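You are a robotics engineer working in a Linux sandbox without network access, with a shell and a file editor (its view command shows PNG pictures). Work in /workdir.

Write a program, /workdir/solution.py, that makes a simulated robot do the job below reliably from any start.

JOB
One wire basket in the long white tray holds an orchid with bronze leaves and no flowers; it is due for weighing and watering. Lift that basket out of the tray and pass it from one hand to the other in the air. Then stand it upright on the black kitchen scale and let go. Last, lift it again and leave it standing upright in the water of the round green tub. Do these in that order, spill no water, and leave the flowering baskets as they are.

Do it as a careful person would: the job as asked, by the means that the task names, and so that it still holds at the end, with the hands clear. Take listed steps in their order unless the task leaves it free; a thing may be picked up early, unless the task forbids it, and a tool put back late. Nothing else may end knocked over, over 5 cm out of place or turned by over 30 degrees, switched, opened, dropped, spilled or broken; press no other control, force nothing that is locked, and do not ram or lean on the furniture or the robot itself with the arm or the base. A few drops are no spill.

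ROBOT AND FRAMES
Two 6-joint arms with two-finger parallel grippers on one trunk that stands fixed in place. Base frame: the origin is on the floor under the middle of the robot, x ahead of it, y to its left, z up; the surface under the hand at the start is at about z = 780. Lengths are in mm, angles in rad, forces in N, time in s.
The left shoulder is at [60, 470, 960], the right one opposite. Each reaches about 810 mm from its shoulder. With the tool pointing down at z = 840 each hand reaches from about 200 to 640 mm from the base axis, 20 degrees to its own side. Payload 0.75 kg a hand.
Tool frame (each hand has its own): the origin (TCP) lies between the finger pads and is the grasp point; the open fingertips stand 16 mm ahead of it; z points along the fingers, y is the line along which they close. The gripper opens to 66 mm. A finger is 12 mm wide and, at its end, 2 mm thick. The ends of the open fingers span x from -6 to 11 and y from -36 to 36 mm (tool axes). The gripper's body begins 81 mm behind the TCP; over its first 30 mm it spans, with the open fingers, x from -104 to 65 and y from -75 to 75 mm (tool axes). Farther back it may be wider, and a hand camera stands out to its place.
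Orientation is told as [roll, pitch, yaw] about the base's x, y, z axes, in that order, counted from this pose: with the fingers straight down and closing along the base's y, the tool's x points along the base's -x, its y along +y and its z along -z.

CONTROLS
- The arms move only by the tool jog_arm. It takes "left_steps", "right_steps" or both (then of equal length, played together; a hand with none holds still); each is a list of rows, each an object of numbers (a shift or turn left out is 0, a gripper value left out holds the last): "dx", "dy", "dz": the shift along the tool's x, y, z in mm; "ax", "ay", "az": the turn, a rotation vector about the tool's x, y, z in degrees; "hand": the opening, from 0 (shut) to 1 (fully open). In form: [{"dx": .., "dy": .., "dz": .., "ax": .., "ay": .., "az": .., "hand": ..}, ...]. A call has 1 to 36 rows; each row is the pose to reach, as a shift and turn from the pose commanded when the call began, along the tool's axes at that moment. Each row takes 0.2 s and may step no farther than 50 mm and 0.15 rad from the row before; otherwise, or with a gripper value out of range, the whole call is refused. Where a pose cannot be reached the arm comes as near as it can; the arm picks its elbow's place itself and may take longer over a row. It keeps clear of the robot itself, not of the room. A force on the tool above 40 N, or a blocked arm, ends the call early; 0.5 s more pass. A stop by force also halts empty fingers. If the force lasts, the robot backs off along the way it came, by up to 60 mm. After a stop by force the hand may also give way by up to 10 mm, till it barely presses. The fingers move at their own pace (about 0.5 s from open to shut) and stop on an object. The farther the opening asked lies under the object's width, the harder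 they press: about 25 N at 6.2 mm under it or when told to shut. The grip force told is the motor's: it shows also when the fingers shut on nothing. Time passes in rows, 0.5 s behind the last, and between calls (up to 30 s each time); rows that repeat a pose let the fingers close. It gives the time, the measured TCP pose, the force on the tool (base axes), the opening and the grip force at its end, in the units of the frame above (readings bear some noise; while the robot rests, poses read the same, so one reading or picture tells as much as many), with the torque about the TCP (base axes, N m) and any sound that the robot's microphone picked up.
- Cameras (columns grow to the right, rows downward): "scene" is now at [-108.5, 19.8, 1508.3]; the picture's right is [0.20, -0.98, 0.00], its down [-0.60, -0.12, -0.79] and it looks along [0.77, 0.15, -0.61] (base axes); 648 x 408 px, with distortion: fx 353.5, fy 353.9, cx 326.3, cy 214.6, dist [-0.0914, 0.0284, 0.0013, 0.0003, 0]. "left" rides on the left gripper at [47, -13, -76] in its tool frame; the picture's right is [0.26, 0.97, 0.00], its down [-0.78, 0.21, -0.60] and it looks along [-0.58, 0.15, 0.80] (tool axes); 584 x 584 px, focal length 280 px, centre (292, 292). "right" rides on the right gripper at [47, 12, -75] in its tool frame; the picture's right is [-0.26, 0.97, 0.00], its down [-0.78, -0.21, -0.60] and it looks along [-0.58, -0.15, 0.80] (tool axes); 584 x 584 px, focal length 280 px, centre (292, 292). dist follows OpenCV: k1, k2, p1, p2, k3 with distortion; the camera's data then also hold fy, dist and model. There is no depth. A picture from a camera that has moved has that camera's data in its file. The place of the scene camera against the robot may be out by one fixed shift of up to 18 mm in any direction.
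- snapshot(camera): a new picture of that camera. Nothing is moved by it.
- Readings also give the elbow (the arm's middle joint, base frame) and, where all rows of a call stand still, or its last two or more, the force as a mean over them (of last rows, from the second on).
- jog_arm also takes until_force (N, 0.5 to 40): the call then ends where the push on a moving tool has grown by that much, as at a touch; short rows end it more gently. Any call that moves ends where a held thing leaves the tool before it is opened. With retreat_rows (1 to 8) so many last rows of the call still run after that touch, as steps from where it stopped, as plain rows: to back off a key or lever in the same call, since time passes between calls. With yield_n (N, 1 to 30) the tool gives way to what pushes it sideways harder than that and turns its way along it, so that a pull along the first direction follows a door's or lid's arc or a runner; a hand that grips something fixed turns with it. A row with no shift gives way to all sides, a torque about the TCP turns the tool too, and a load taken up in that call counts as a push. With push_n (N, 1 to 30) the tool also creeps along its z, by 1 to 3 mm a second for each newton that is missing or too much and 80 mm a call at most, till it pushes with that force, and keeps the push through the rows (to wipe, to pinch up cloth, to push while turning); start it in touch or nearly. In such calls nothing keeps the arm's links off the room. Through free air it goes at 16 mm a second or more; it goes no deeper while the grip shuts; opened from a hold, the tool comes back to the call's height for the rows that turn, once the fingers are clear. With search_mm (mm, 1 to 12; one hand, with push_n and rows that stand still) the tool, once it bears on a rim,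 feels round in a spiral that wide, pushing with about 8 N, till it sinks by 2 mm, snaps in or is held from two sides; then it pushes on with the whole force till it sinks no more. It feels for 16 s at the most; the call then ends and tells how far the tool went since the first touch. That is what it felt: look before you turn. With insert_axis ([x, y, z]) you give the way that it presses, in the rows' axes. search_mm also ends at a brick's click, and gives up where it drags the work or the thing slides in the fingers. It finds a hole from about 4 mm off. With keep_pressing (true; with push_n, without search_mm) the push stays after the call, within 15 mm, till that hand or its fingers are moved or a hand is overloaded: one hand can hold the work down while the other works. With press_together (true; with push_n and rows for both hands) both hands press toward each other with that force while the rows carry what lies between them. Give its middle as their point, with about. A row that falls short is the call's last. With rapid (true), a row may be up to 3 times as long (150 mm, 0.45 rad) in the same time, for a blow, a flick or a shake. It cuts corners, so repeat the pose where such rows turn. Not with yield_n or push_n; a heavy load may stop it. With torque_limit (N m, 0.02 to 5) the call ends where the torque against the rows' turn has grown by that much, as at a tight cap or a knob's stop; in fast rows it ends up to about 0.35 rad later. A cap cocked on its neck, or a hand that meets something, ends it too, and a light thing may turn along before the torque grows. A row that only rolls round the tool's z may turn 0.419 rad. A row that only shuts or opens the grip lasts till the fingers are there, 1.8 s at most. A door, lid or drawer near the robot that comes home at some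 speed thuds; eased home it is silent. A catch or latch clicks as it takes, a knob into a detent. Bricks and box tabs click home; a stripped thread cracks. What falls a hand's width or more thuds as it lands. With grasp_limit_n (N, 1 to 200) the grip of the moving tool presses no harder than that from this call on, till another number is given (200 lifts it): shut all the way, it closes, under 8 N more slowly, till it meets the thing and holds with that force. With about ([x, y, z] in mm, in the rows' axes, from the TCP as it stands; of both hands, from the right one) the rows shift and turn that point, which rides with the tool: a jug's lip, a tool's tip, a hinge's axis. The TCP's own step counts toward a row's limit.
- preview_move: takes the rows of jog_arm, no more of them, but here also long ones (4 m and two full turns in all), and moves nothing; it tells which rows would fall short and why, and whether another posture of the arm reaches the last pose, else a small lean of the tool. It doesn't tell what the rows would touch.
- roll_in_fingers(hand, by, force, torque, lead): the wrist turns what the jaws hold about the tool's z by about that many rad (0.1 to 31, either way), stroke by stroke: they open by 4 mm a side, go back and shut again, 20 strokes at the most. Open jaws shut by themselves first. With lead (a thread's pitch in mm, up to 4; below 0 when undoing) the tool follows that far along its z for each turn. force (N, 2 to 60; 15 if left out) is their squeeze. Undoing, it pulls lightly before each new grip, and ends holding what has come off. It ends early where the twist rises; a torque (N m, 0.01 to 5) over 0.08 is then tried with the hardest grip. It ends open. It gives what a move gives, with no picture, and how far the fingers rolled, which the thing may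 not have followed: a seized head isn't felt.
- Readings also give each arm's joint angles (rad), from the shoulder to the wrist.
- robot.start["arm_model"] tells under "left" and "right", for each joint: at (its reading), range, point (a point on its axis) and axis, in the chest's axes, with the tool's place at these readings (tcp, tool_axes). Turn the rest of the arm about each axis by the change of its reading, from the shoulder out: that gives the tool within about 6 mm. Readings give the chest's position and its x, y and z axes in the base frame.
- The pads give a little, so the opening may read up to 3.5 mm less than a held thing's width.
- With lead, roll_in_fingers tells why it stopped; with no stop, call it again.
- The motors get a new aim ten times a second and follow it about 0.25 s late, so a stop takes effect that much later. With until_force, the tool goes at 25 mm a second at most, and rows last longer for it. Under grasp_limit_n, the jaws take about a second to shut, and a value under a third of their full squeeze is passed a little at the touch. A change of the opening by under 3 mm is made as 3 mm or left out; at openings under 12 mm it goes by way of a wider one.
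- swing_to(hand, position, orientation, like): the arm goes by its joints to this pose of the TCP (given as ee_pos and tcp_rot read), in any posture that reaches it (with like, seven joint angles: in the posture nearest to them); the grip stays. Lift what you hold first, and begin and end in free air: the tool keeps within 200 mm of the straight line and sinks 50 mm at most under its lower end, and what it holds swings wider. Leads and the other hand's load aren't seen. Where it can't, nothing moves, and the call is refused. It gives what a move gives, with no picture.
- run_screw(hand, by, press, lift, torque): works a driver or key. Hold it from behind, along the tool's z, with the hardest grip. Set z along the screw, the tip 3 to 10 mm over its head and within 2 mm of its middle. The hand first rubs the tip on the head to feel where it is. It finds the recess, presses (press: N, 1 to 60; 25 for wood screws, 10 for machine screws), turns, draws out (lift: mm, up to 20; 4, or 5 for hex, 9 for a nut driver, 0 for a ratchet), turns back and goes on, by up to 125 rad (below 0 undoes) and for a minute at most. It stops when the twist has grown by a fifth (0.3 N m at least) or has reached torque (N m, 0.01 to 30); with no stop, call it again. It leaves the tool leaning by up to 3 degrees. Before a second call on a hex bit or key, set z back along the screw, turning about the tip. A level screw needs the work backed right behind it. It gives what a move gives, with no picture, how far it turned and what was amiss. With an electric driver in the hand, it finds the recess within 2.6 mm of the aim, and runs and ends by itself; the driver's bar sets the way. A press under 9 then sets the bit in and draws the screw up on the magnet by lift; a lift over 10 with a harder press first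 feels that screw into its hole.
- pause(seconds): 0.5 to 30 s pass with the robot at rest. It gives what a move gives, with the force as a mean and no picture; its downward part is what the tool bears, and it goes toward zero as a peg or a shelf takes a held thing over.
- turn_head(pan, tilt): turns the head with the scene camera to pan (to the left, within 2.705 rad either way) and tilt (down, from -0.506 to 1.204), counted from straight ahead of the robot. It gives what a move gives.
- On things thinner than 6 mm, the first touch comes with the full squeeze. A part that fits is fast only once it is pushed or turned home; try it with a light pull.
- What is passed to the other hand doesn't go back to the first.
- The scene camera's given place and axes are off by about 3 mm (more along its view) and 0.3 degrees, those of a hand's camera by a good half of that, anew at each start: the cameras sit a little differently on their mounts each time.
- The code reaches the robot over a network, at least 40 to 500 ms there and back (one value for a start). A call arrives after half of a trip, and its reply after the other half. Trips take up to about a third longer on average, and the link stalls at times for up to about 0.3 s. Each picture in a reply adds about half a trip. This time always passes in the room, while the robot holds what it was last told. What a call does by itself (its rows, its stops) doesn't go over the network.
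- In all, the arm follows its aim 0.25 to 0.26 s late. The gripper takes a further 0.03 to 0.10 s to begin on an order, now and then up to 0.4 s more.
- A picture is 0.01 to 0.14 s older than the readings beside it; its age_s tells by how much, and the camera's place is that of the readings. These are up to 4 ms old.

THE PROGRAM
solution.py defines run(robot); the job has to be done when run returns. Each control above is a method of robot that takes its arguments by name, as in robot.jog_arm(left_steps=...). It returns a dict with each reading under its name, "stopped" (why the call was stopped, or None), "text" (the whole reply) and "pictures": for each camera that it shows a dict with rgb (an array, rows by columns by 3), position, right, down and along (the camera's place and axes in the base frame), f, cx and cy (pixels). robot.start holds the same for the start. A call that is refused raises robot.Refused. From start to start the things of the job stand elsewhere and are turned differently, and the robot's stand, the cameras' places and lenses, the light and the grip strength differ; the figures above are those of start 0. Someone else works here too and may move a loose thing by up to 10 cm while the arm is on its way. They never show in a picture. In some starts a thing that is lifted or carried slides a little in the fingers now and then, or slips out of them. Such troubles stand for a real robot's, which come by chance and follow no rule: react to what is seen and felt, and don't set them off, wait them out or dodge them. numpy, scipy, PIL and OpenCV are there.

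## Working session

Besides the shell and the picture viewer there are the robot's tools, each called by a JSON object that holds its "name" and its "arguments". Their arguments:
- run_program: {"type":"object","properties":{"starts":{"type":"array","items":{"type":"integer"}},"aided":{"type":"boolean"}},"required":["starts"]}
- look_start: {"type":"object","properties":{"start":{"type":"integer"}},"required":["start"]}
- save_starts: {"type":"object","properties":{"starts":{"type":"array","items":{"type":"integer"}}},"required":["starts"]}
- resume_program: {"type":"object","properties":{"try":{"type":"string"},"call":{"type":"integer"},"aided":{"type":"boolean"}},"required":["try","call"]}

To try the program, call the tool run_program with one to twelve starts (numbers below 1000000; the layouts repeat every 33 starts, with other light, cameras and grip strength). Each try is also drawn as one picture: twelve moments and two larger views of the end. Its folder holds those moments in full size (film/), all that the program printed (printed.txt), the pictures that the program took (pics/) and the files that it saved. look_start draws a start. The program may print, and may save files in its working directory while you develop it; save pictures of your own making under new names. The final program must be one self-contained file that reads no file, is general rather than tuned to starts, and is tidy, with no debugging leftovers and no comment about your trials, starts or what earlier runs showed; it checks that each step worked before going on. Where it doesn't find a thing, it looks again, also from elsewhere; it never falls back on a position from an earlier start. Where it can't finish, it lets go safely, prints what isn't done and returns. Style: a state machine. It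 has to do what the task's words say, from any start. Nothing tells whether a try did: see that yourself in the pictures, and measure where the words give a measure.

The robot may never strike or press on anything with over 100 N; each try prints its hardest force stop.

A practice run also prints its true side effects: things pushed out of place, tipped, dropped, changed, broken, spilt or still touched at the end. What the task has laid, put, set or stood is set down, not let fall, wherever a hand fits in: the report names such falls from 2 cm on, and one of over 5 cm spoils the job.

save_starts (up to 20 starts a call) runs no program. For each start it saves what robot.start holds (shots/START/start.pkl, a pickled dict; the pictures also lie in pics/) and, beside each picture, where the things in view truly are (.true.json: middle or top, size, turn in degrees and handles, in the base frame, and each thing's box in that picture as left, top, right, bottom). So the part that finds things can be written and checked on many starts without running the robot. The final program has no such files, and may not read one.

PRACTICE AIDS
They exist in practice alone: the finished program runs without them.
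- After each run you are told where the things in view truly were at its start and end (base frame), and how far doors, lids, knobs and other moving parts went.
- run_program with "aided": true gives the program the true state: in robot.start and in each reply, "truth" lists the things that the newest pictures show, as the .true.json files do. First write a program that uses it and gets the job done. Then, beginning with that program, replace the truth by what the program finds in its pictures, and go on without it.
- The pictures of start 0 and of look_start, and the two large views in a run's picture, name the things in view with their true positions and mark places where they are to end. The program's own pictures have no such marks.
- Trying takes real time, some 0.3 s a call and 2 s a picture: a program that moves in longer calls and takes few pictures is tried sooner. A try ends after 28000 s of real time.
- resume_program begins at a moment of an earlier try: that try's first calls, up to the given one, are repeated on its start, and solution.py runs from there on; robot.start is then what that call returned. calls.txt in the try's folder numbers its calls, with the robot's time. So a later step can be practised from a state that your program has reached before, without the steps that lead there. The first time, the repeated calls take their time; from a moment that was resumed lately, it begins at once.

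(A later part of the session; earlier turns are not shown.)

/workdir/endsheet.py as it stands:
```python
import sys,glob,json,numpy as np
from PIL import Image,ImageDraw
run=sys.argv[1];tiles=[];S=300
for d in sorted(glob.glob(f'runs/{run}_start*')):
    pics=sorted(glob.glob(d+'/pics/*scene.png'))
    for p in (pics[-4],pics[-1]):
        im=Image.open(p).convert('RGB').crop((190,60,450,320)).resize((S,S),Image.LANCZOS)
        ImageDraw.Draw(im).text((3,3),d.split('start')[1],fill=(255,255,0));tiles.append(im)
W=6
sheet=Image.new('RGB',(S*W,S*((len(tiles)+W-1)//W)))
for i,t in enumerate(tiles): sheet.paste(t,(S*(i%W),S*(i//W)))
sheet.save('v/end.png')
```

View /workdir/v/end.png

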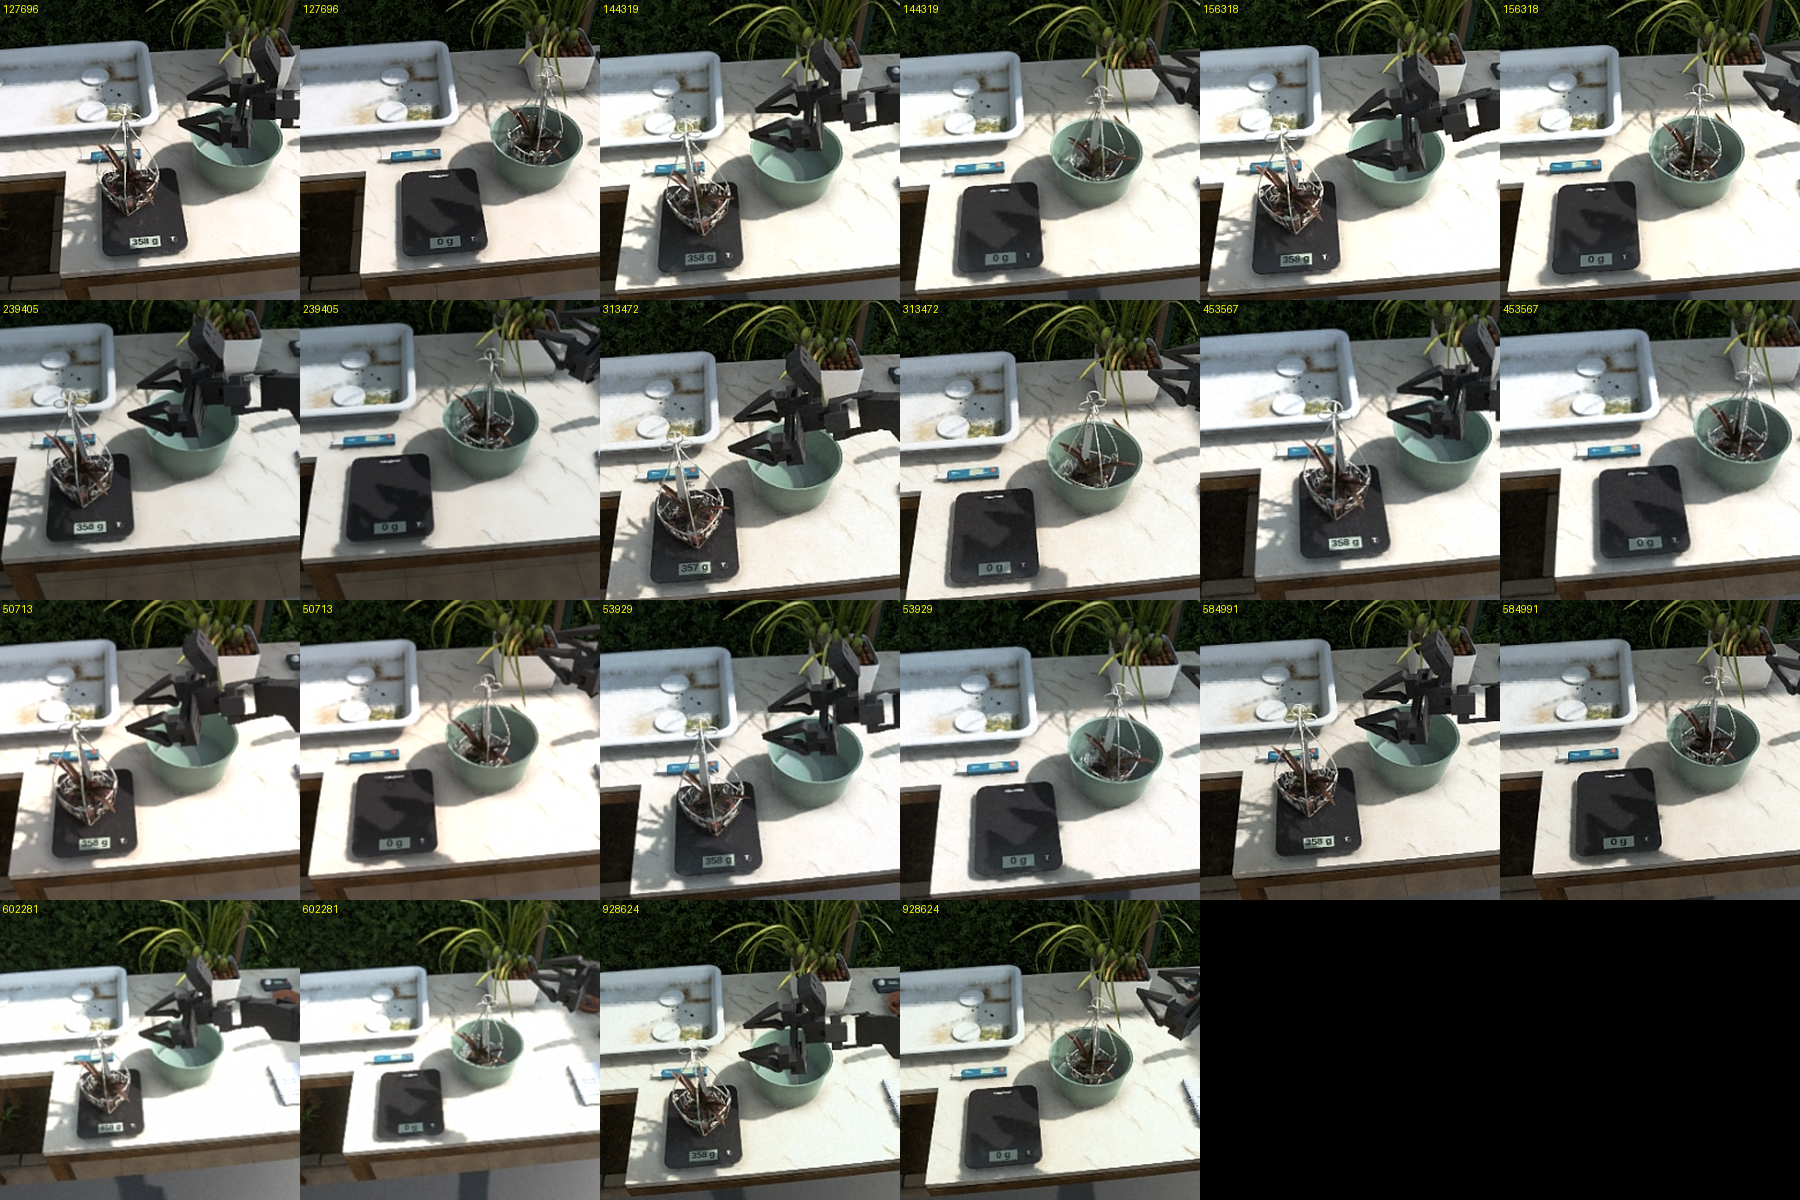

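{"name": "run_program", "arguments": {"starts": [617669,333908,606168,882838,737810,195769,111765,629232,617997,691201,203506], "aided": false}}

```text
start 617669: the program ran to its end; ended at 223 s after 123 calls; force stops 1, the hardest at 40 N; side effects: none; picture: runs/038_start617669/film.png
truly, at the start (base frame, mm): bronze wing basket middle [797.0, 372.0, 914.0], turned -140.0 degrees; kitchen scale pan top [378.0, 70.0, 798.0], turned -90.0 degrees; soak tub top [480.0, -150.0, 784.0], turned -90.0 degrees; kitchen scale tare button middle [274.0, 15.0, 799.0], slid to -0.0 (shut 0.0, open 2.0); soaking tub middle [480.0, -150.0, 831.0], turned -90.0 degrees; kitchen scale middle [360.0, 70.0, 789.0], turned -90.0 degrees; long orchid leaf middle [657.0, -244.0, 927.0], turned to -0.0 degrees (shut -60.0, open 70.0); feed meter middle [530.0, 135.0, 788.0], turned -90.0 degrees
truly, at the end (base frame, mm): bronze wing basket middle [472.0, -125.0, 913.0], turned -129.0 degrees; kitchen scale pan top [378.0, 70.0, 798.0], turned -90.0 degrees; soak tub top [480.0, -150.0, 784.0], turned -90.0 degrees; bronze wing label middle [467.0, -134.0, 927.0], turned to -1.3 degrees (shut -35.0, open 50.0); long orchid leaf middle [657.0, -244.0, 927.0], turned to -0.0 degrees (shut -60.0, open 70.0); soaking tub middle [480.0, -150.0, 831.0], turned -90.0 degrees; bronze wing orchid middle [469.0, -128.0, 848.0], turned -127.0 degrees; long orchid leaf middle [689.0, -211.0, 938.0], turned to 0.0 degrees (shut -60.0, open 70.0); long orchid leaf middle [708.0, -230.0, 945.0], turned to 0.0 degrees (shut -60.0, open 70.0); long orchid leaf middle [747.0, -139.0, 1049.0], turned to -0.0 degrees (shut -60.0, open 70.0); long orchid leaf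 middle [726.0, -239.0, 943.0], turned to 0.1 degrees (shut -60.0, open 70.0); long orchid leaf middle [725.0, -196.0, 938.0], turned to 0.0 degrees (shut -60.0, open 70.0); feed meter middle [530.0, 135.0, 788.0], turned -90.0 degrees; spiral notebook middle [380.0, -447.0, 787.0], turned -90.0 degrees; long orchid leaf middle [779.0, -150.0, 1000.0], turned to 0.0 degrees (shut -60.0, open 70.0); kitchen scale middle [360.0, 70.0, 789.0], turned -90.0 degrees
truly, parts that move: kitchen scale tare button slides from 0 (shut) to 2 (open) mm: -0 at the start, -0 to -0 on the way, -0 at the end; long orchid leaf turns from -60 (shut) to 70 (open) degrees: -0 at the start, -0 to -0 on the way, -0 at the end; long orchid leaf turns from -60 (shut) to 70 (open) degrees: -0 at the start, -0 to -0 on the way, -0 at the end; long orchid leaf turns from -60 (shut) to 70 (open) degrees: 0 at the start, 0 to 0 on the way, 0 at the end; plant mister trigger turns from 0 (shut) to 20 (open) degrees: -0 at the start, -0 to -0 on the way, -0 at the end; long orchid leaf turns from -60 (shut) to 70 (open) degrees: 0 at the start, 0 to 0 on the way, 0 at the end; long orchid leaf turns from -60 (shut) to 70 (open) degrees: 0.1 at the start, 0.1 to 0.1 on the way, 0.1 at the end; long orchid leaf turns from -60 (shut) to 70 (open) degrees: 0 at the start, 0 to 0 on the way, 0 at the end
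The basket has been passed, weighed and stands in the tub.

start 333908: the program ran to its end; ended at 220 s after 113 calls; force stops 0; side effects: none; picture: runs/038_start333908/film.png
truly, at the start (base frame, mm): bronze wing basket middle [768.0, 288.0, 914.0], turned -95.0 degrees; kitchen scale pan top [428.0, 70.0, 798.0], turned -90.0 degrees; soak tub top [530.0, -150.0, 784.0], turned -90.0 degrees; kitchen scale middle [410.0, 70.0, 789.0], turned -90.0 degrees; kitchen scale tare button middle [324.0, 15.0, 799.0], slid to -0.0 (shut 0.0, open 2.0); feed meter middle [580.0, 135.0, 788.0], turned -90.0 degrees; feed meter key middle [580.0, 74.0, 797.0], slid to -0.0 (shut 0.0, open 2.0); soaking tub middle [530.0, -150.0, 831.0], turned -90.0 degrees; bronze wing label middle [771.0, 277.0, 928.0], turned to -0.0 degrees (shut -35.0, open 50.0)
truly, at the end (base frame, mm): bronze wing basket middle [550.0, -145.0, 913.0], turned -140.0 degrees; kitchen scale pan top [428.0, 70.0, 798.0], turned -90.0 degrees; soak tub top [530.0, -150.0, 784.0], turned -90.0 degrees; bronze wing label middle [543.0, -153.0, 927.0], turned to -1.9 degrees (shut -35.0, open 50.0); long orchid leaf middle [707.0, -244.0, 927.0], turned to -0.0 degrees (shut -60.0, open 70.0); soaking tub middle [530.0, -150.0, 831.0], turned -90.0 degrees; bronze wing orchid middle [548.0, -149.0, 848.0], turned -140.0 degrees; long orchid leaf middle [739.0, -211.0, 938.0], turned to 0.0 degrees (shut -60.0, open 70.0); long orchid leaf middle [758.0, -230.0, 945.0], turned to 0.0 degrees (shut -60.0, open 70.0); long orchid leaf middle [797.0, -139.0, 1049.0], turned to -0.0 degrees (shut -60.0, open 70.0); long orchid leaf middle [776.0, -239.0, 943.0], turned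 to 0.1 degrees (shut -60.0, open 70.0); long orchid leaf middle [775.0, -196.0, 938.0], turned to 0.0 degrees (shut -60.0, open 70.0); long orchid leaf middle [829.0, -150.0, 1000.0], turned to 0.0 degrees (shut -60.0, open 70.0); spiral notebook middle [430.0, -447.0, 787.0], turned -90.0 degrees; long orchid leaf middle [833.0, -129.0, 1003.0], turned to 0.0 degrees (shut -60.0, open 70.0); long orchid leaf middle [866.0, -187.0, 1083.0], turned to -0.0 degrees (shut -60.0, open 70.0)
truly, parts that move: kitchen scale tare button slides from 0 (shut) to 2 (open) mm: -0 at the start, -0 to -0 on the way, -0 at the end; feed meter key slides from 0 (shut) to 2 (open) mm: -0 at the start, -0 to -0 on the way, -0 at the end; bronze wing label turns from -35 (shut) to 50 (open) degrees: -0 at the start, -2.3 to -0 on the way, -1.9 at the end; long orchid leaf turns from -60 (shut) to 70 (open) degrees: -0 at the start, -0 to -0 on the way, -0 at the end; plant mister trigger turns from 0 (shut) to 20 (open) degrees: -0 at the start, -0 to -0 on the way, -0 at the end; long orchid leaf turns from -60 (shut) to 70 (open) degrees: 0 at the start, 0 to 0 on the way, 0 at the end; long orchid leaf turns from -60 (shut) to 70 (open) degrees: 0 at the start, 0 to 0 on the way, 0 at the end; long orchid leaf turns from -60 (shut) to 70 (open) degrees: 0.1 at the start, 0.1 to 0.1 on the way, 0.1 at the end
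The basket has been passed, weighed and stands in the tub.

start 606168: the program ran to its end; ended at 232 s after 131 calls; force stops 3, the hardest at 40 N; side effects: none; picture: runs/038_start606168/film.png
truly, at the start (base frame, mm): bronze wing basket middle [761.0, 289.0, 914.0], turned -38.0 degrees; kitchen scale pan top [378.0, 70.0, 798.0], turned -90.0 degrees; soak tub top [480.0, -150.0, 784.0], turned -90.0 degrees; kitchen scale middle [360.0, 70.0, 789.0], turned -90.0 degrees; kitchen scale tare button middle [274.0, 15.0, 799.0], slid to -0.0 (shut 0.0, open 2.0); feed meter middle [530.0, 136.0, 788.0], turned -90.0 degrees; soaking tub middle [480.0, -150.0, 831.0], turned -90.0 degrees; long orchid leaf middle [657.0, -244.0, 927.0], turned to -0.0 degrees (shut -60.0, open 70.0); bronze wing label middle [772.0, 285.0, 928.0], turned to -0.0 degrees (shut -35.0, open 50.0); long orchid leaf middle [689.0, -211.0, 938.0], turned to 0.0 degrees (shut -60.0, open 70.0)
truly, at the end (base frame, mm): bronze wing basket middle [489.0, -138.0, 913.0], turned -132.0 degrees; kitchen scale pan top [378.0, 70.0, 798.0], turned -90.0 degrees; bronze wing label middle [484.0, -147.0, 927.0], turned to -1.6 degrees (shut -35.0, open 50.0); long orchid leaf middle [657.0, -244.0, 927.0], turned to -0.0 degrees (shut -60.0, open 70.0); soaking tub middle [480.0, -150.0, 831.0], turned -90.0 degrees; bronze wing orchid middle [488.0, -141.0, 848.0], turned -132.0 degrees; long orchid leaf middle [689.0, -211.0, 938.0], turned to 0.0 degrees (shut -60.0, open 70.0); long orchid leaf middle [708.0, -230.0, 945.0], turned to 0.0 degrees (shut -60.0, open 70.0); long orchid leaf middle [747.0, -139.0, 1049.0], turned to -0.0 degrees (shut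 -60.0, open 70.0); long orchid leaf middle [726.0, -239.0, 943.0], turned to 0.1 degrees (shut -60.0, open 70.0); long orchid leaf middle [725.0, -196.0, 938.0], turned to 0.0 degrees (shut -60.0, open 70.0); spiral notebook middle [380.0, -446.0, 787.0], turned -90.0 degrees; long orchid leaf middle [779.0, -150.0, 1000.0], turned to 0.0 degrees (shut -60.0, open 70.0); long orchid leaf middle [783.0, -129.0, 1003.0], turned to 0.0 degrees (shut -60.0, open 70.0); long orchid leaf middle [816.0, -187.0, 1083.0], turned to -0.0 degrees (shut -60.0, open 70.0); kitchen scale tare button middle [274.0, 15.0, 799.0], slid to -0.0 (shut 0.0, open 2.0)
truly, parts that move: kitchen scale tare button slides from 0 (shut) to 2 (open) mm: -0 at the start, -0 to -0 on the way, -0 at the end; long orchid leaf turns from -60 (shut) to 70 (open) degrees: -0 at the start, -0 to -0 on the way, -0 at the end; bronze wing label turns from -35 (shut) to 50 (open) degrees: -0 at the start, -1.7 to 0.1 on the way, -1.6 at the end; long orchid leaf turns from -60 (shut) to 70 (open) degrees: 0 at the start, 0 to 0 on the way, 0 at the end; plant mister trigger turns from 0 (shut) to 20 (open) degrees: -0 at the start, -0 to -0 on the way, -0 at the end; long orchid leaf turns from -60 (shut) to 70 (open) degrees: 0 at the start, 0 to 0 on the way, 0 at the end; long orchid leaf turns from -60 (shut) to 70 (open) degrees: 0.1 at the start, 0.1 to 0.1 on the way, 0.1 at the end; long orchid leaf turns from -60 (shut) to 70 (open) degrees: -0 at the start, -0 to -0 on the way, -0 at the end
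The basket has been passed, weighed and stands in the tub.

start 882838: the program ran to its end; ended at 181 s after 108 calls; force stops 0; side effects: none; picture: runs/038_start882838/film.png
truly, at the start (base frame, mm): bronze wing basket middle [698.0, 331.0, 914.0], turned -23.0 degrees; kitchen scale pan top [378.0, 20.0, 798.0], turned -90.0 degrees; soak tub top [480.0, -200.0, 784.0], turned -90.0 degrees; kitchen scale tare button middle [274.0, -35.0, 799.0], slid to -0.0 (shut 0.0, open 2.0); kitchen scale middle [360.0, 20.0, 789.0], turned -90.0 degrees; soaking tub middle [480.0, -200.0, 831.0], turned -90.0 degrees; feed meter key middle [530.0, 24.0, 797.0], slid to -0.0 (shut 0.0, open 2.0); lava stone middle [668.0, 667.0, 829.0], turned -105.0 degrees; feed meter middle [530.0, 86.0, 788.0], turned -90.0 degrees; lava stone middle [670.0, 640.0, 829.0], turned 85.0 degrees; lava stone middle [665.0, 614.0, 827.0], turned -79.0 degrees; rose skirt label middle [710.0, 621.0, 930.0], turned to -0.0 degrees (shut -35.0, open 50.0); lava stone middle [697.0, 673.0, 829.0], turned 56.0 degrees; rose skirt basket middle [698.0, 642.0, 914.0], turned -87.0 degrees
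truly, at the end (base frame, mm): bronze wing basket middle [473.0, -180.0, 913.0], turned -123.0 degrees; kitchen scale pan top [378.0, 20.0, 798.0], turned -90.0 degrees; soak tub top [480.0, -200.0, 784.0], turned -90.0 degrees; bronze wing label middle [469.0, -189.0, 927.0], turned to -1.7 degrees (shut -35.0, open 50.0); soaking tub middle [480.0, -200.0, 831.0], turned -90.0 degrees; long orchid leaf middle [657.0, -294.0, 927.0], turned to -0.0 degrees (shut -60.0, open 70.0); bronze wing orchid middle [472.0, -183.0, 848.0], turned -122.0 degrees; long orchid leaf middle [689.0, -261.0, 938.0], turned to 0.0 degrees (shut -60.0, open 70.0); long orchid leaf middle [708.0, -280.0, 945.0], turned to 0.0 degrees (shut -60.0, open 70.0); long orchid leaf middle [747.0, -189.0, 1049.0], turned to -0.0 degrees (shut -60.0, open 70.0); long orchid leaf middle [726.0, -289.0, 943.0], turned to 0.1 degrees (shut -60.0, open 70.0); long orchid leaf middle [725.0, -246.0, 938.0], turned to 0.0 degrees (shut -60.0, open 70.0); spiral notebook middle [380.0, -496.0, 787.0], turned -90.0 degrees; long orchid leaf middle [779.0, -200.0, 1000.0], turned to 0.0 degrees (shut -60.0, open 70.0); long orchid leaf middle [783.0, -179.0, 1003.0], turned to 0.0 degrees (shut -60.0, open 70.0); kitchen scale tare button middle [274.0, -35.0, 799.0], slid to -0.0 (shut 0.0, open 2.0)
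truly, parts that move: kitchen scale tare button slides from 0 (shut) to 2 (open) mm: -0 at the start, -0 to -0 on the way, -0 at the end; feed meter key slides from 0 (shut) to 2 (open) mm: -0 at the start, -0 to -0 on the way, -0 at the end; rose skirt label turns from -35 (shut) to 50 (open) degrees: -0 at the start, -0 to -0 on the way, -0 at the end; long orchid leaf turns from -60 (shut) to 70 (open) degrees: -0 at the start, -0 to -0 on the way, -0 at the end; long orchid leaf turns from -60 (shut) to 70 (open) degrees: 0 at the start, 0 to 0 on the way, 0 at the end; long orchid leaf turns from -60 (shut) to 70 (open) degrees: 0 at the start, 0 to 0 on the way, 0 at the end; long orchid leaf turns from -60 (shut) to 70 (open) degrees: -0 at the start, -0 to -0 on the way, -0 at the end; long orchid leaf turns from -60 (shut) to 70 (open) degrees: 0.1 at the start, 0.1 to 0.1 on the way, 0.1 at the end
The basket has been passed, weighed and stands in the tub.

start 737810: the program ran to its end; ended at 221 s after 114 calls; force stops 0; side effects: none; picture: runs/038_start737810/film.png
truly, at the start (base frame, mm): bronze wing basket middle [743.0, 307.0, 914.0], turned -20.0 degrees; kitchen scale pan top [428.0, 20.0, 798.0], turned -90.0 degrees; soak tub top [530.0, -200.0, 784.0], turned -90.0 degrees; kitchen scale tare button middle [324.0, -35.0, 799.0], slid to -0.0 (shut 0.0, open 2.0); kitchen scale middle [410.0, 20.0, 789.0], turned -90.0 degrees; soaking tub middle [530.0, -200.0, 831.0], turned -90.0 degrees; feed meter key middle [580.0, 24.0, 797.0], slid to -0.0 (shut 0.0, open 2.0)
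truly, at the end (base frame, mm): bronze wing basket middle [543.0, -200.0, 913.0], turned -140.0 degrees; kitchen scale pan top [428.0, 20.0, 798.0], turned -90.0 degrees; soak tub top [530.0, -200.0, 784.0], turned -90.0 degrees; bronze wing label middle [536.0, -208.0, 927.0], turned to -1.9 degrees (shut -35.0, open 50.0); long orchid leaf middle [707.0, -294.0, 927.0], turned to -0.0 degrees (shut -60.0, open 70.0); soaking tub middle [530.0, -200.0, 831.0], turned -90.0 degrees; bronze wing orchid middle [540.0, -202.0, 848.0], turned -140.0 degrees; long orchid leaf middle [739.0, -261.0, 938.0], turned to 0.0 degrees (shut -60.0, open 70.0); long orchid leaf middle [758.0, -280.0, 945.0], turned to 0.0 degrees (shut -60.0, open 70.0); long orchid leaf middle [797.0, -189.0, 1049.0], turned to -0.0 degrees (shut -60.0, open 70.0); long orchid leaf middle [776.0, -289.0, 943.0], turned to 0.1 degrees (shut -60.0, open 70.0); long orchid leaf middle [775.0, -246.0, 938.0], turned to 0.0 degrees (shut -60.0, open 70.0); long orchid leaf middle [829.0, -200.0, 1000.0], turned to 0.0 degrees (shut -60.0, open 70.0); long orchid leaf middle [833.0, -179.0, 1003.0], turned to 0.0 degrees (shut -60.0, open 70.0); long orchid leaf middle [866.0, -237.0, 1083.0], turned to -0.0 degrees (shut -60.0, open 70.0); spiral notebook middle [430.0, -496.0, 787.0], turned -90.0 degrees
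truly, parts that move: kitchen scale tare button slides from 0 (shut) to 2 (open) mm: -0 at the start, -0 to -0 on the way, -0 at the end; feed meter key slides from 0 (shut) to 2 (open) mm: -0 at the start, -0 to -0 on the way, -0 at the end; long orchid leaf turns from -60 (shut) to 70 (open) degrees: -0 at the start, -0 to -0 on the way, -0 at the end; long orchid leaf turns from -60 (shut) to 70 (open) degrees: 0 at the start, 0 to 0 on the way, 0 at the end; long orchid leaf turns from -60 (shut) to 70 (open) degrees: 0 at the start, 0 to 0 on the way, 0 at the end; long orchid leaf turns from -60 (shut) to 70 (open) degrees: -0 at the start, -0 to -0 on the way, -0 at the end; long orchid leaf turns from -60 (shut) to 70 (open) degrees: 0.1 at the start, 0.1 to 0.1 on the way, 0.1 at the end; long orchid leaf turns from -60 (shut) to 70 (open) degrees: 0 at the start, 0 to 0 on the way, 0 at the end
The basket has been passed, weighed and stands in the tub.

start 195769: the program ran to its end; ended at 183 s after 110 calls; force stops 0; side effects: none; picture: runs/038_start195769/film.png
truly, at the start (base frame, mm): bronze wing basket middle [751.0, 275.0, 914.0], turned 159.0 degrees; kitchen scale pan top [428.0, -30.0, 798.0], turned -90.0 degrees; soak tub top [530.0, -250.0, 784.0], turned -90.0 degrees; kitchen scale tare button middle [324.0, -85.0, 799.0], slid to -0.0 (shut 0.0, open 2.0); kitchen scale middle [410.0, -30.0, 789.0], turned -90.0 degrees; soaking tub middle [530.0, -250.0, 831.0], turned -90.0 degrees; feed meter key middle [580.0, -26.0, 797.0], slid to -0.0 (shut 0.0, open 2.0); feed meter middle [580.0, 35.0, 788.0], turned -90.0 degrees; long orchid leaf middle [707.0, -344.0, 927.0], turned to -0.0 degrees (shut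 -60.0, open 70.0)
truly, at the end (base frame, mm): bronze wing basket middle [529.0, -254.0, 913.0], turned 39.0 degrees; kitchen scale pan top [428.0, -30.0, 798.0], turned -90.0 degrees; soak tub top [530.0, -250.0, 784.0], turned -90.0 degrees; bronze wing label middle [535.0, -245.0, 927.0], turned to -1.0 degrees (shut -35.0, open 50.0); long orchid leaf middle [707.0, -344.0, 927.0], turned to -0.0 degrees (shut -60.0, open 70.0); soaking tub middle [530.0, -250.0, 831.0], turned -90.0 degrees; bronze wing orchid middle [529.0, -253.0, 850.0], turned 40.0 degrees; long orchid leaf middle [739.0, -311.0, 938.0], turned to 0.0 degrees (shut -60.0, open 70.0); long orchid leaf middle [758.0, -330.0, 945.0], turned to 0.0 degrees (shut -60.0, open 70.0); long orchid leaf middle [797.0, -239.0, 1049.0], turned to -0.0 degrees (shut -60.0, open 70.0); long orchid leaf middle [776.0, -339.0, 943.0], turned to 0.1 degrees (shut -60.0, open 70.0); long orchid leaf middle [775.0, -296.0, 938.0], turned to 0.0 degrees (shut -60.0, open 70.0); plant mister trigger middle [614.0, -646.0, 960.0], turned to -0.0 degrees (shut 0.0, open 20.0); spiral notebook middle [430.0, -547.0, 787.0], turned -90.0 degrees; long orchid leaf middle [829.0, -250.0, 1000.0], turned to 0.0 degrees (shut -60.0, open 70.0); long orchid leaf middle [833.0, -229.0, 1003.0], turned to 0.0 degrees (shut -60.0, open 70.0)
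truly, parts that move: kitchen scale tare button slides from 0 (shut) to 2 (open) mm: -0 at the start, -0 to -0 on the way, -0 at the end; feed meter key slides from 0 (shut) to 2 (open) mm: -0 at the start, -0 to -0 on the way, -0 at the end; long orchid leaf turns from -60 (shut) to 70 (open) degrees: -0 at the start, -0 to -0 on the way, -0 at the end; long orchid leaf turns from -60 (shut) to 70 (open) degrees: -0 at the start, -0 to -0 on the way, -0 at the end; long orchid leaf turns from -60 (shut) to 70 (open) degrees: 0 at the start, 0 to 0 on the way, 0 at the end; long orchid leaf turns from -60 (shut) to 70 (open) degrees: 0 at the start, 0 to 0 on the way, 0 at the end; long orchid leaf turns from -60 (shut) to 70 (open) degrees: -0 at the start, -0 to -0 on the way, -0 at the end; long orchid leaf turns from -60 (shut) to 70 (open) degrees: 0 at the start, 0 to 0 on the way, 0 at the end
lift: stopped in row 13 (left hand): the held thing left the tool; the commanded pose is now the measured one
The basket has been passed, weighed and stands in the tub.

start 111765: the program ran to its end; ended at 195 s after 120 calls; force stops 1, the hardest at 40 N; side effects: none; picture: runs/038_start111765/film.png
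truly, at the start (base frame, mm): bronze wing basket middle [793.0, 326.0, 914.0], turned 141.0 degrees; kitchen scale pan top [378.0, 70.0, 798.0], turned -90.0 degrees; soak tub top [480.0, -150.0, 784.0], turned -90.0 degrees; kitchen scale tare button middle [274.0, 15.0, 799.0], slid to -0.0 (shut 0.0, open 2.0); soaking tub middle [480.0, -150.0, 831.0], turned -90.0 degrees; kitchen scale middle [360.0, 70.0, 789.0], turned -90.0 degrees; feed meter middle [530.0, 136.0, 788.0], turned -90.0 degrees; long orchid leaf middle [657.0, -244.0, 927.0], turned to -0.0 degrees (shut -60.0, open 70.0); long orchid leaf middle [689.0, -211.0, 938.0], turned to 0.0 degrees (shut -60.0, open 70.0); long orchid leaf middle [708.0, -230.0, 945.0], turned to 0.0 degrees (shut -60.0, open 70.0); long orchid leaf middle [747.0, -139.0, 1049.0], turned to -0.0 degrees (shut -60.0, open 70.0); long orchid leaf middle [725.0, -196.0, 938.0], turned to 0.0 degrees (shut -60.0, open 70.0); long orchid leaf middle [726.0, -239.0, 943.0], turned to 0.1 degrees (shut -60.0, open 70.0); long orchid leaf middle [779.0, -150.0, 1000.0], turned to 0.0 degrees (shut -60.0, open 70.0); long orchid leaf middle [783.0, -129.0, 1003.0], turned to 0.0 degrees (shut -60.0, open 70.0); spiral notebook middle [380.0, -446.0, 787.0], turned -90.0 degrees
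truly, at the end (base frame, mm): bronze wing basket middle [472.0, -146.0, 913.0], turned 51.0 degrees; kitchen scale pan top [378.0, 70.0, 798.0], turned -90.0 degrees; soak tub top [480.0, -150.0, 784.0], turned -90.0 degrees; bronze wing label middle [477.0, -137.0, 927.0], turned to -1.3 degrees (shut -35.0, open 50.0); long orchid leaf middle [657.0, -244.0, 927.0], turned to -0.0 degrees (shut -60.0, open 70.0); soaking tub middle [480.0, -150.0, 831.0], turned -90.0 degrees; bronze wing orchid middle [472.0, -145.0, 850.0], turned 51.0 degrees; long orchid leaf middle [689.0, -211.0, 938.0], turned to 0.0 degrees (shut -60.0, open 70.0); long orchid leaf middle [708.0, -230.0, 945.0], turned to 0.0 degrees (shut -60.0, open 70.0); long orchid leaf middle [747.0, -139.0, 1049.0], turned to -0.0 degrees (shut -60.0, open 70.0); long orchid leaf middle [726.0, -239.0, 943.0], turned to 0.1 degrees (shut -60.0, open 70.0); long orchid leaf middle [725.0, -196.0, 938.0], turned to 0.0 degrees (shut -60.0, open 70.0); spiral notebook middle [380.0, -446.0, 787.0], turned -90.0 degrees; long orchid leaf middle [779.0, -150.0, 1000.0], turned to 0.0 degrees (shut -60.0, open 70.0); long orchid leaf middle [783.0, -129.0, 1003.0], turned to 0.0 degrees (shut -60.0, open 70.0); long orchid leaf middle [816.0, -187.0, 1083.0], turned to -0.0 degrees (shut -60.0, open 70.0)
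truly, parts that move: kitchen scale tare button slides from 0 (shut) to 2 (open) mm: -0 at the start, -0 to -0 on the way, -0 at the end; long orchid leaf turns from -60 (shut) to 70 (open) degrees: -0 at the start, -0 to -0 on the way, -0 at the end; long orchid leaf turns from -60 (shut) to 70 (open) degrees: 0 at the start, 0 to 0 on the way, 0 at the end; long orchid leaf turns from -60 (shut) to 70 (open) degrees: 0 at the start, 0 to 0 on the way, 0 at the end; long orchid leaf turns from -60 (shut) to 70 (open) degrees: -0 at the start, -0 to -0 on the way, -0 at the end; long orchid leaf turns from -60 (shut) to 70 (open) degrees: 0 at the start, 0 to 0 on the way, 0 at the end; long orchid leaf turns from -60 (shut) to 70 (open) degrees: 0.1 at the start, 0.1 to 0.1 on the way, 0.1 at the end; long orchid leaf turns from -60 (shut) to 70 (open) degrees: 0 at the start, 0 to 0 on the way, 0 at the end
The basket has been passed, weighed and stands in the tub.

start 629232: the program ran to its end; ended at 199 s after 116 calls; force stops 0; side effects: none; picture: runs/038_start629232/film.png
truly, at the start (base frame, mm): bronze wing basket middle [780.0, 346.0, 914.0], turned 61.0 degrees; kitchen scale pan top [428.0, 70.0, 798.0], turned -90.0 degrees; soak tub top [530.0, -150.0, 784.0], turned -90.0 degrees; kitchen scale tare button middle [324.0, 15.0, 799.0], slid to -0.0 (shut 0.0, open 2.0); kitchen scale middle [410.0, 70.0, 789.0], turned -90.0 degrees; soaking tub middle [530.0, -150.0, 831.0], turned -90.0 degrees; feed meter middle [580.0, 135.0, 788.0], turned -90.0 degrees; long orchid leaf middle [707.0, -244.0, 927.0], turned to -0.0 degrees (shut -60.0, open 70.0); long orchid leaf middle [739.0, -211.0, 938.0], turned to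 0.0 degrees (shut -60.0, open 70.0); long orchid leaf middle [758.0, -230.0, 945.0], turned to 0.0 degrees (shut -60.0, open 70.0)
truly, at the end (base frame, mm): bronze wing basket middle [523.0, -161.0, 913.0], turned 40.0 degrees; kitchen scale pan top [428.0, 70.0, 798.0], turned -90.0 degrees; soak tub top [530.0, -150.0, 784.0], turned -90.0 degrees; bronze wing label middle [530.0, -153.0, 927.0], turned to -1.9 degrees (shut -35.0, open 50.0); long orchid leaf middle [707.0, -244.0, 927.0], turned to -0.0 degrees (shut -60.0, open 70.0); bronze wing orchid middle [527.0, -159.0, 848.0], turned 40.0 degrees; soaking tub middle [530.0, -150.0, 831.0], turned -90.0 degrees; long orchid leaf middle [739.0, -211.0, 938.0], turned to 0.0 degrees (shut -60.0, open 70.0); long orchid leaf middle [758.0, -230.0, 945.0], turned to 0.0 degrees (shut -60.0, open 70.0); long orchid leaf middle [797.0, -139.0, 1049.0], turned to -0.0 degrees (shut -60.0, open 70.0); long orchid leaf middle [776.0, -239.0, 943.0], turned to 0.1 degrees (shut -60.0, open 70.0); long orchid leaf middle [775.0, -196.0, 938.0], turned to 0.0 degrees (shut -60.0, open 70.0); spiral notebook middle [430.0, -447.0, 787.0], turned -90.0 degrees; long orchid leaf middle [829.0, -150.0, 1000.0], turned to 0.0 degrees (shut -60.0, open 70.0); long orchid leaf middle [833.0, -129.0, 1003.0], turned to 0.0 degrees (shut -60.0, open 70.0); long orchid leaf middle [866.0, -187.0, 1083.0], turned to -0.0 degrees (shut -60.0, open 70.0)
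truly, parts that move: kitchen scale tare button slides from 0 (shut) to 2 (open) mm: -0 at the start, -0 to -0 on the way, -0 at the end; long orchid leaf turns from -60 (shut) to 70 (open) degrees: -0 at the start, -0 to -0 on the way, -0 at the end; long orchid leaf turns from -60 (shut) to 70 (open) degrees: 0 at the start, 0 to 0 on the way, 0 at the end; long orchid leaf turns from -60 (shut) to 70 (open) degrees: 0 at the start, 0 to 0 on the way, 0 at the end; plant mister trigger turns from 0 (shut) to 20 (open) degrees: -0 at the start, -0 to -0 on the way, -0 at the end; long orchid leaf turns from -60 (shut) to 70 (open) degrees: 0.1 at the start, 0.1 to 0.1 on the way, 0.1 at the end; long orchid leaf turns from -60 (shut) to 70 (open) degrees: 0 at the start, 0 to 0 on the way, 0 at the end; long orchid leaf turns from -60 (shut) to 70 (open) degrees: -0 at the start, -0 to -0 on the way, -0 at the end
The basket has been passed, weighed and stands in the tub.

start 617997: the program ran to its end; ended at 199 s after 113 calls; force stops 0; side effects: none; picture: runs/038_start617997/film.png
truly, at the start (base frame, mm): bronze wing basket middle [758.0, 371.0, 914.0], turned -91.0 degrees; kitchen scale pan top [378.0, 70.0, 798.0], turned -90.0 degrees; soak tub top [480.0, -150.0, 784.0], turned -90.0 degrees; kitchen scale tare button middle [274.0, 15.0, 799.0], slid to -0.0 (shut 0.0, open 2.0); soaking tub middle [480.0, -150.0, 831.0], turned -90.0 degrees; kitchen scale middle [360.0, 70.0, 789.0], turned -90.0 degrees; feed meter middle [530.0, 135.0, 788.0], turned -90.0 degrees; long orchid leaf middle [657.0, -244.0, 927.0], turned to -0.0 degrees (shut -60.0, open 70.0); long orchid leaf middle [689.0, -211.0, 938.0], turned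 to 0.0 degrees (shut -60.0, open 70.0); long orchid leaf middle [708.0, -230.0, 945.0], turned to 0.0 degrees (shut -60.0, open 70.0); long orchid leaf middle [747.0, -139.0, 1049.0], turned to -0.0 degrees (shut -60.0, open 70.0); long orchid leaf middle [725.0, -196.0, 938.0], turned to 0.0 degrees (shut -60.0, open 70.0); long orchid leaf middle [726.0, -239.0, 943.0], turned to 0.1 degrees (shut -60.0, open 70.0); long orchid leaf middle [779.0, -150.0, 1000.0], turned to 0.0 degrees (shut -60.0, open 70.0); long orchid leaf middle [783.0, -129.0, 1003.0], turned to 0.0 degrees (shut -60.0, open 70.0); spiral notebook middle [380.0, -447.0, 787.0], turned -90.0 degrees
truly, at the end (base frame, mm): bronze wing basket middle [491.0, -138.0, 913.0], turned -137.0 degrees; kitchen scale pan top [378.0, 70.0, 798.0], turned -90.0 degrees; bronze wing label middle [485.0, -146.0, 927.0], turned to -1.4 degrees (shut -35.0, open 50.0); long orchid leaf middle [657.0, -244.0, 927.0], turned to -0.0 degrees (shut -60.0, open 70.0); soaking tub middle [480.0, -150.0, 831.0], turned -90.0 degrees; bronze wing orchid middle [488.0, -141.0, 848.0], turned -136.0 degrees; long orchid leaf middle [689.0, -211.0, 938.0], turned to 0.0 degrees (shut -60.0, open 70.0); long orchid leaf middle [708.0, -230.0, 945.0], turned to 0.0 degrees (shut -60.0, open 70.0); long orchid leaf middle [747.0, -139.0, 1049.0], turned to -0.0 degrees (shut -60.0, open 70.0); long orchid leaf middle [726.0, -239.0, 943.0], turned to 0.1 degrees (shut -60.0, open 70.0); long orchid leaf middle [725.0, -196.0, 938.0], turned to 0.0 degrees (shut -60.0, open 70.0); spiral notebook middle [380.0, -447.0, 787.0], turned -90.0 degrees; long orchid leaf middle [779.0, -150.0, 1000.0], turned to 0.0 degrees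 (shut -60.0, open 70.0); long orchid leaf middle [783.0, -129.0, 1003.0], turned to 0.0 degrees (shut -60.0, open 70.0); long orchid leaf middle [816.0, -187.0, 1083.0], turned to -0.0 degrees (shut -60.0, open 70.0); kitchen scale tare button middle [274.0, 15.0, 799.0], slid to -0.0 (shut 0.0, open 2.0)
truly, parts that move: kitchen scale tare button slides from 0 (shut) to 2 (open) mm: -0 at the start, -0 to -0 on the way, -0 at the end; long orchid leaf turns from -60 (shut) to 70 (open) degrees: -0 at the start, -0 to -0 on the way, -0 at the end; long orchid leaf turns from -60 (shut) to 70 (open) degrees: 0 at the start, 0 to 0 on the way, 0 at the end; long orchid leaf turns from -60 (shut) to 70 (open) degrees: 0 at the start, 0 to 0 on the way, 0 at the end; long orchid leaf turns from -60 (shut) to 70 (open) degrees: -0 at the start, -0 to -0 on the way, -0 at the end; long orchid leaf turns from -60 (shut) to 70 (open) degrees: 0 at the start, 0 to 0 on the way, 0 at the end; long orchid leaf turns from -60 (shut) to 70 (open) degrees: 0.1 at the start, 0.1 to 0.1 on the way, 0.1 at the end; long orchid leaf turns from -60 (shut) to 70 (open) degrees: 0 at the start, 0 to 0 on the way, 0 at the end
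The basket has been passed, weighed and stands in the tub.

start 691201: the program ran to its end; ended at 170 s after 110 calls; force stops 0; side effects: none; picture: runs/038_start691201/film.png
truly, at the start (base frame, mm): bronze wing basket middle [724.0, 293.0, 914.0], turned 169.0 degrees; kitchen scale pan top [378.0, 70.0, 798.0], turned -90.0 degrees; soak tub top [480.0, -150.0, 784.0], turned -90.0 degrees; soaking tub middle [480.0, -150.0, 831.0], turned -90.0 degrees; kitchen scale tare button middle [274.0, 15.0, 799.0], slid to -0.0 (shut 0.0, open 2.0); kitchen scale middle [360.0, 70.0, 789.0], turned -90.0 degrees; long orchid leaf middle [657.0, -244.0, 927.0], turned to -0.0 degrees (shut -60.0, open 70.0); long orchid leaf middle [689.0, -211.0, 938.0], turned to 0.0 degrees (shut -60.0, open 70.0); feed meter middle [530.0, 136.0, 788.0], turned -90.0 degrees; long orchid leaf middle [708.0, -230.0, 945.0], turned to 0.0 degrees (shut -60.0, open 70.0); long orchid leaf middle [725.0, -196.0, 938.0], turned to 0.0 degrees (shut -60.0, open 70.0); long orchid leaf middle [747.0, -139.0, 1049.0], turned to -0.0 degrees (shut -60.0, open 70.0); long orchid leaf middle [726.0, -239.0, 943.0], turned to 0.1 degrees (shut -60.0, open 70.0); spiral notebook middle [380.0, -446.0, 787.0], turned -90.0 degrees; dead leaf middle [669.0, -253.0, 782.0], turned 25.0 degrees; long orchid leaf middle [779.0, -150.0, 1000.0], turned to 0.0 degrees (shut -60.0, open 70.0)
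truly, at the end (base frame, mm): bronze wing basket middle [471.0, -173.0, 913.0], turned 52.0 degrees; kitchen scale pan top [378.0, 70.0, 798.0], turned -90.0 degrees; soak tub top [480.0, -150.0, 784.0], turned -90.0 degrees; bronze wing label middle [476.0, -164.0, 927.0], turned to -2.0 degrees (shut -35.0, open 50.0); long orchid leaf middle [657.0, -244.0, 927.0], turned to -0.0 degrees (shut -60.0, open 70.0); bronze wing orchid middle [472.0, -170.0, 848.0], turned 51.0 degrees; soaking tub middle [480.0, -150.0, 831.0], turned -90.0 degrees; long orchid leaf middle [689.0, -211.0, 938.0], turned to 0.0 degrees (shut -60.0, open 70.0); long orchid leaf middle [708.0, -230.0, 945.0], turned to 0.0 degrees (shut -60.0, open 70.0); long orchid leaf middle [747.0, -139.0, 1049.0], turned to -0.0 degrees (shut -60.0, open 70.0); long orchid leaf middle [726.0, -239.0, 943.0], turned to 0.1 degrees (shut -60.0, open 70.0); long orchid leaf middle [725.0, -196.0, 938.0], turned to 0.0 degrees (shut -60.0, open 70.0); spiral notebook middle [380.0, -446.0, 787.0], turned -90.0 degrees; long orchid leaf middle [779.0, -150.0, 1000.0], turned to 0.0 degrees (shut -60.0, open 70.0); long orchid leaf middle [816.0, -187.0, 1083.0], turned to -0.0 degrees (shut -60.0, open 70.0); feed meter middle [530.0, 136.0, 788.0], turned -90.0 degrees
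truly, parts that move: kitchen scale tare button slides from 0 (shut) to 2 (open) mm: -0 at the start, -0 to -0 on the way, -0 at the end; long orchid leaf turns from -60 (shut) to 70 (open) degrees: -0 at the start, -0 to -0 on the way, -0 at the end; long orchid leaf turns from -60 (shut) to 70 (open) degrees: 0 at the start, 0 to 0 on the way, 0 at the end; long orchid leaf turns from -60 (shut) to 70 (open) degrees: 0 at the start, 0 to 0 on the way, 0 at the end; long orchid leaf turns from -60 (shut) to 70 (open) degrees: 0 at the start, 0 to 0 on the way, 0 at the end; long orchid leaf turns from -60 (shut) to 70 (open) degrees: -0 at the start, -0 to -0 on the way, -0 at the end; long orchid leaf turns from -60 (shut) to 70 (open) degrees: 0.1 at the start, 0.1 to 0.1 on the way, 0.1 at the end; long orchid leaf turns from -60 (shut) to 70 (open) degrees: 0 at the start, 0 to 0 on the way, 0 at the end
The basket has been passed, weighed and stands in the tub.

start 203506: the program ran to its end; ended at 190 s after 120 calls; force stops 3, the hardest at 40 N; side effects: none; picture: runs/038_start203506/film.png
truly, at the start (base frame, mm): bronze wing basket middle [741.0, 304.0, 914.0], turned -169.0 degrees; kitchen scale pan top [378.0, 20.0, 798.0], turned -90.0 degrees; soak tub top [480.0, -200.0, 784.0], turned -90.0 degrees; kitchen scale tare button middle [274.0, -35.0, 799.0], slid to -0.0 (shut 0.0, open 2.0); kitchen scale middle [360.0, 20.0, 789.0], turned -90.0 degrees; soaking tub middle [480.0, -200.0, 831.0], turned -90.0 degrees; feed meter key middle [530.0, 24.0, 797.0], slid to -0.0 (shut 0.0, open 2.0); feed meter middle [530.0, 85.0, 788.0], turned -90.0 degrees; rose skirt label middle [710.0, 621.0, 930.0], turned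 to -0.0 degrees (shut -35.0, open 50.0); lava stone middle [668.0, 667.0, 829.0], turned -105.0 degrees
truly, at the end (base frame, mm): bronze wing basket middle [479.0, -210.0, 913.0], turned 47.0 degrees; kitchen scale pan top [378.0, 20.0, 798.0], turned -90.0 degrees; soak tub top [480.0, -200.0, 784.0], turned -90.0 degrees; bronze wing label middle [485.0, -203.0, 927.0], turned to -2.7 degrees (shut -35.0, open 50.0); long orchid leaf middle [657.0, -294.0, 927.0], turned to -0.0 degrees (shut -60.0, open 70.0); soaking tub middle [480.0, -200.0, 831.0], turned -90.0 degrees; bronze wing orchid middle [481.0, -207.0, 848.0], turned 49.0 degrees; long orchid leaf middle [689.0, -261.0, 938.0], turned to 0.0 degrees (shut -60.0, open 70.0); long orchid leaf middle [708.0, -280.0, 945.0], turned to 0.0 degrees (shut -60.0, open 70.0); long orchid leaf middle [747.0, -189.0, 1049.0], turned to -0.0 degrees (shut -60.0, open 70.0); long orchid leaf middle [726.0, -289.0, 943.0], turned to 0.1 degrees (shut -60.0, open 70.0); long orchid leaf middle [725.0, -246.0, 938.0], turned to 0.0 degrees (shut -60.0, open 70.0); spiral notebook middle [380.0, -497.0, 787.0], turned -90.0 degrees; long orchid leaf middle [779.0, -200.0, 1000.0], turned to 0.0 degrees (shut -60.0, open 70.0); long orchid leaf middle [783.0, -179.0, 1003.0], turned to 0.0 degrees (shut -60.0, open 70.0); long orchid leaf middle [816.0, -237.0, 1083.0], turned to -0.0 degrees (shut -60.0, open 70.0)
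truly, parts that move: kitchen scale tare button slides from 0 (shut) to 2 (open) mm: -0 at the start, -0 to -0 on the way, -0 at the end; feed meter key slides from 0 (shut) to 2 (open) mm: -0 at the start, -0 to -0 on the way, -0 at the end; rose skirt label turns from -35 (shut) to 50 (open) degrees: -0 at the start, -0 to -0 on the way, -0 at the end; long orchid leaf turns from -60 (shut) to 70 (open) degrees: -0 at the start, -0 to -0 on the way, -0 at the end; long orchid leaf turns from -60 (shut) to 70 (open) degrees: 0 at the start, 0 to 0 on the way, 0 at the end; long orchid leaf turns from -60 (shut) to 70 (open) degrees: 0 at the start, 0 to 0 on the way, 0 at the end; long orchid leaf turns from -60 (shut) to 70 (open) degrees: -0 at the start, -0 to -0 on the way, -0 at the end; long orchid leaf turns from -60 (shut) to 70 (open) degrees: 0.1 at the start, 0.1 to 0.1 on the way, 0.1 at the end
lift: the left hand is stopped again and again
The basket has been passed, weighed and stands in the tub.
```

```bash
cd /workdir && cmp solution.py final_v3.py && echo same && wc -l solution.py && python3 endsheet.py 038; ls v/end.png; ls -d */ | head -50
```

```text
same
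1109 solution.py
v/end.png
__pycache__/
bak1/
bak2/
bak3/
bak4/
pics/
runs/
shots/
start0/
v/
```

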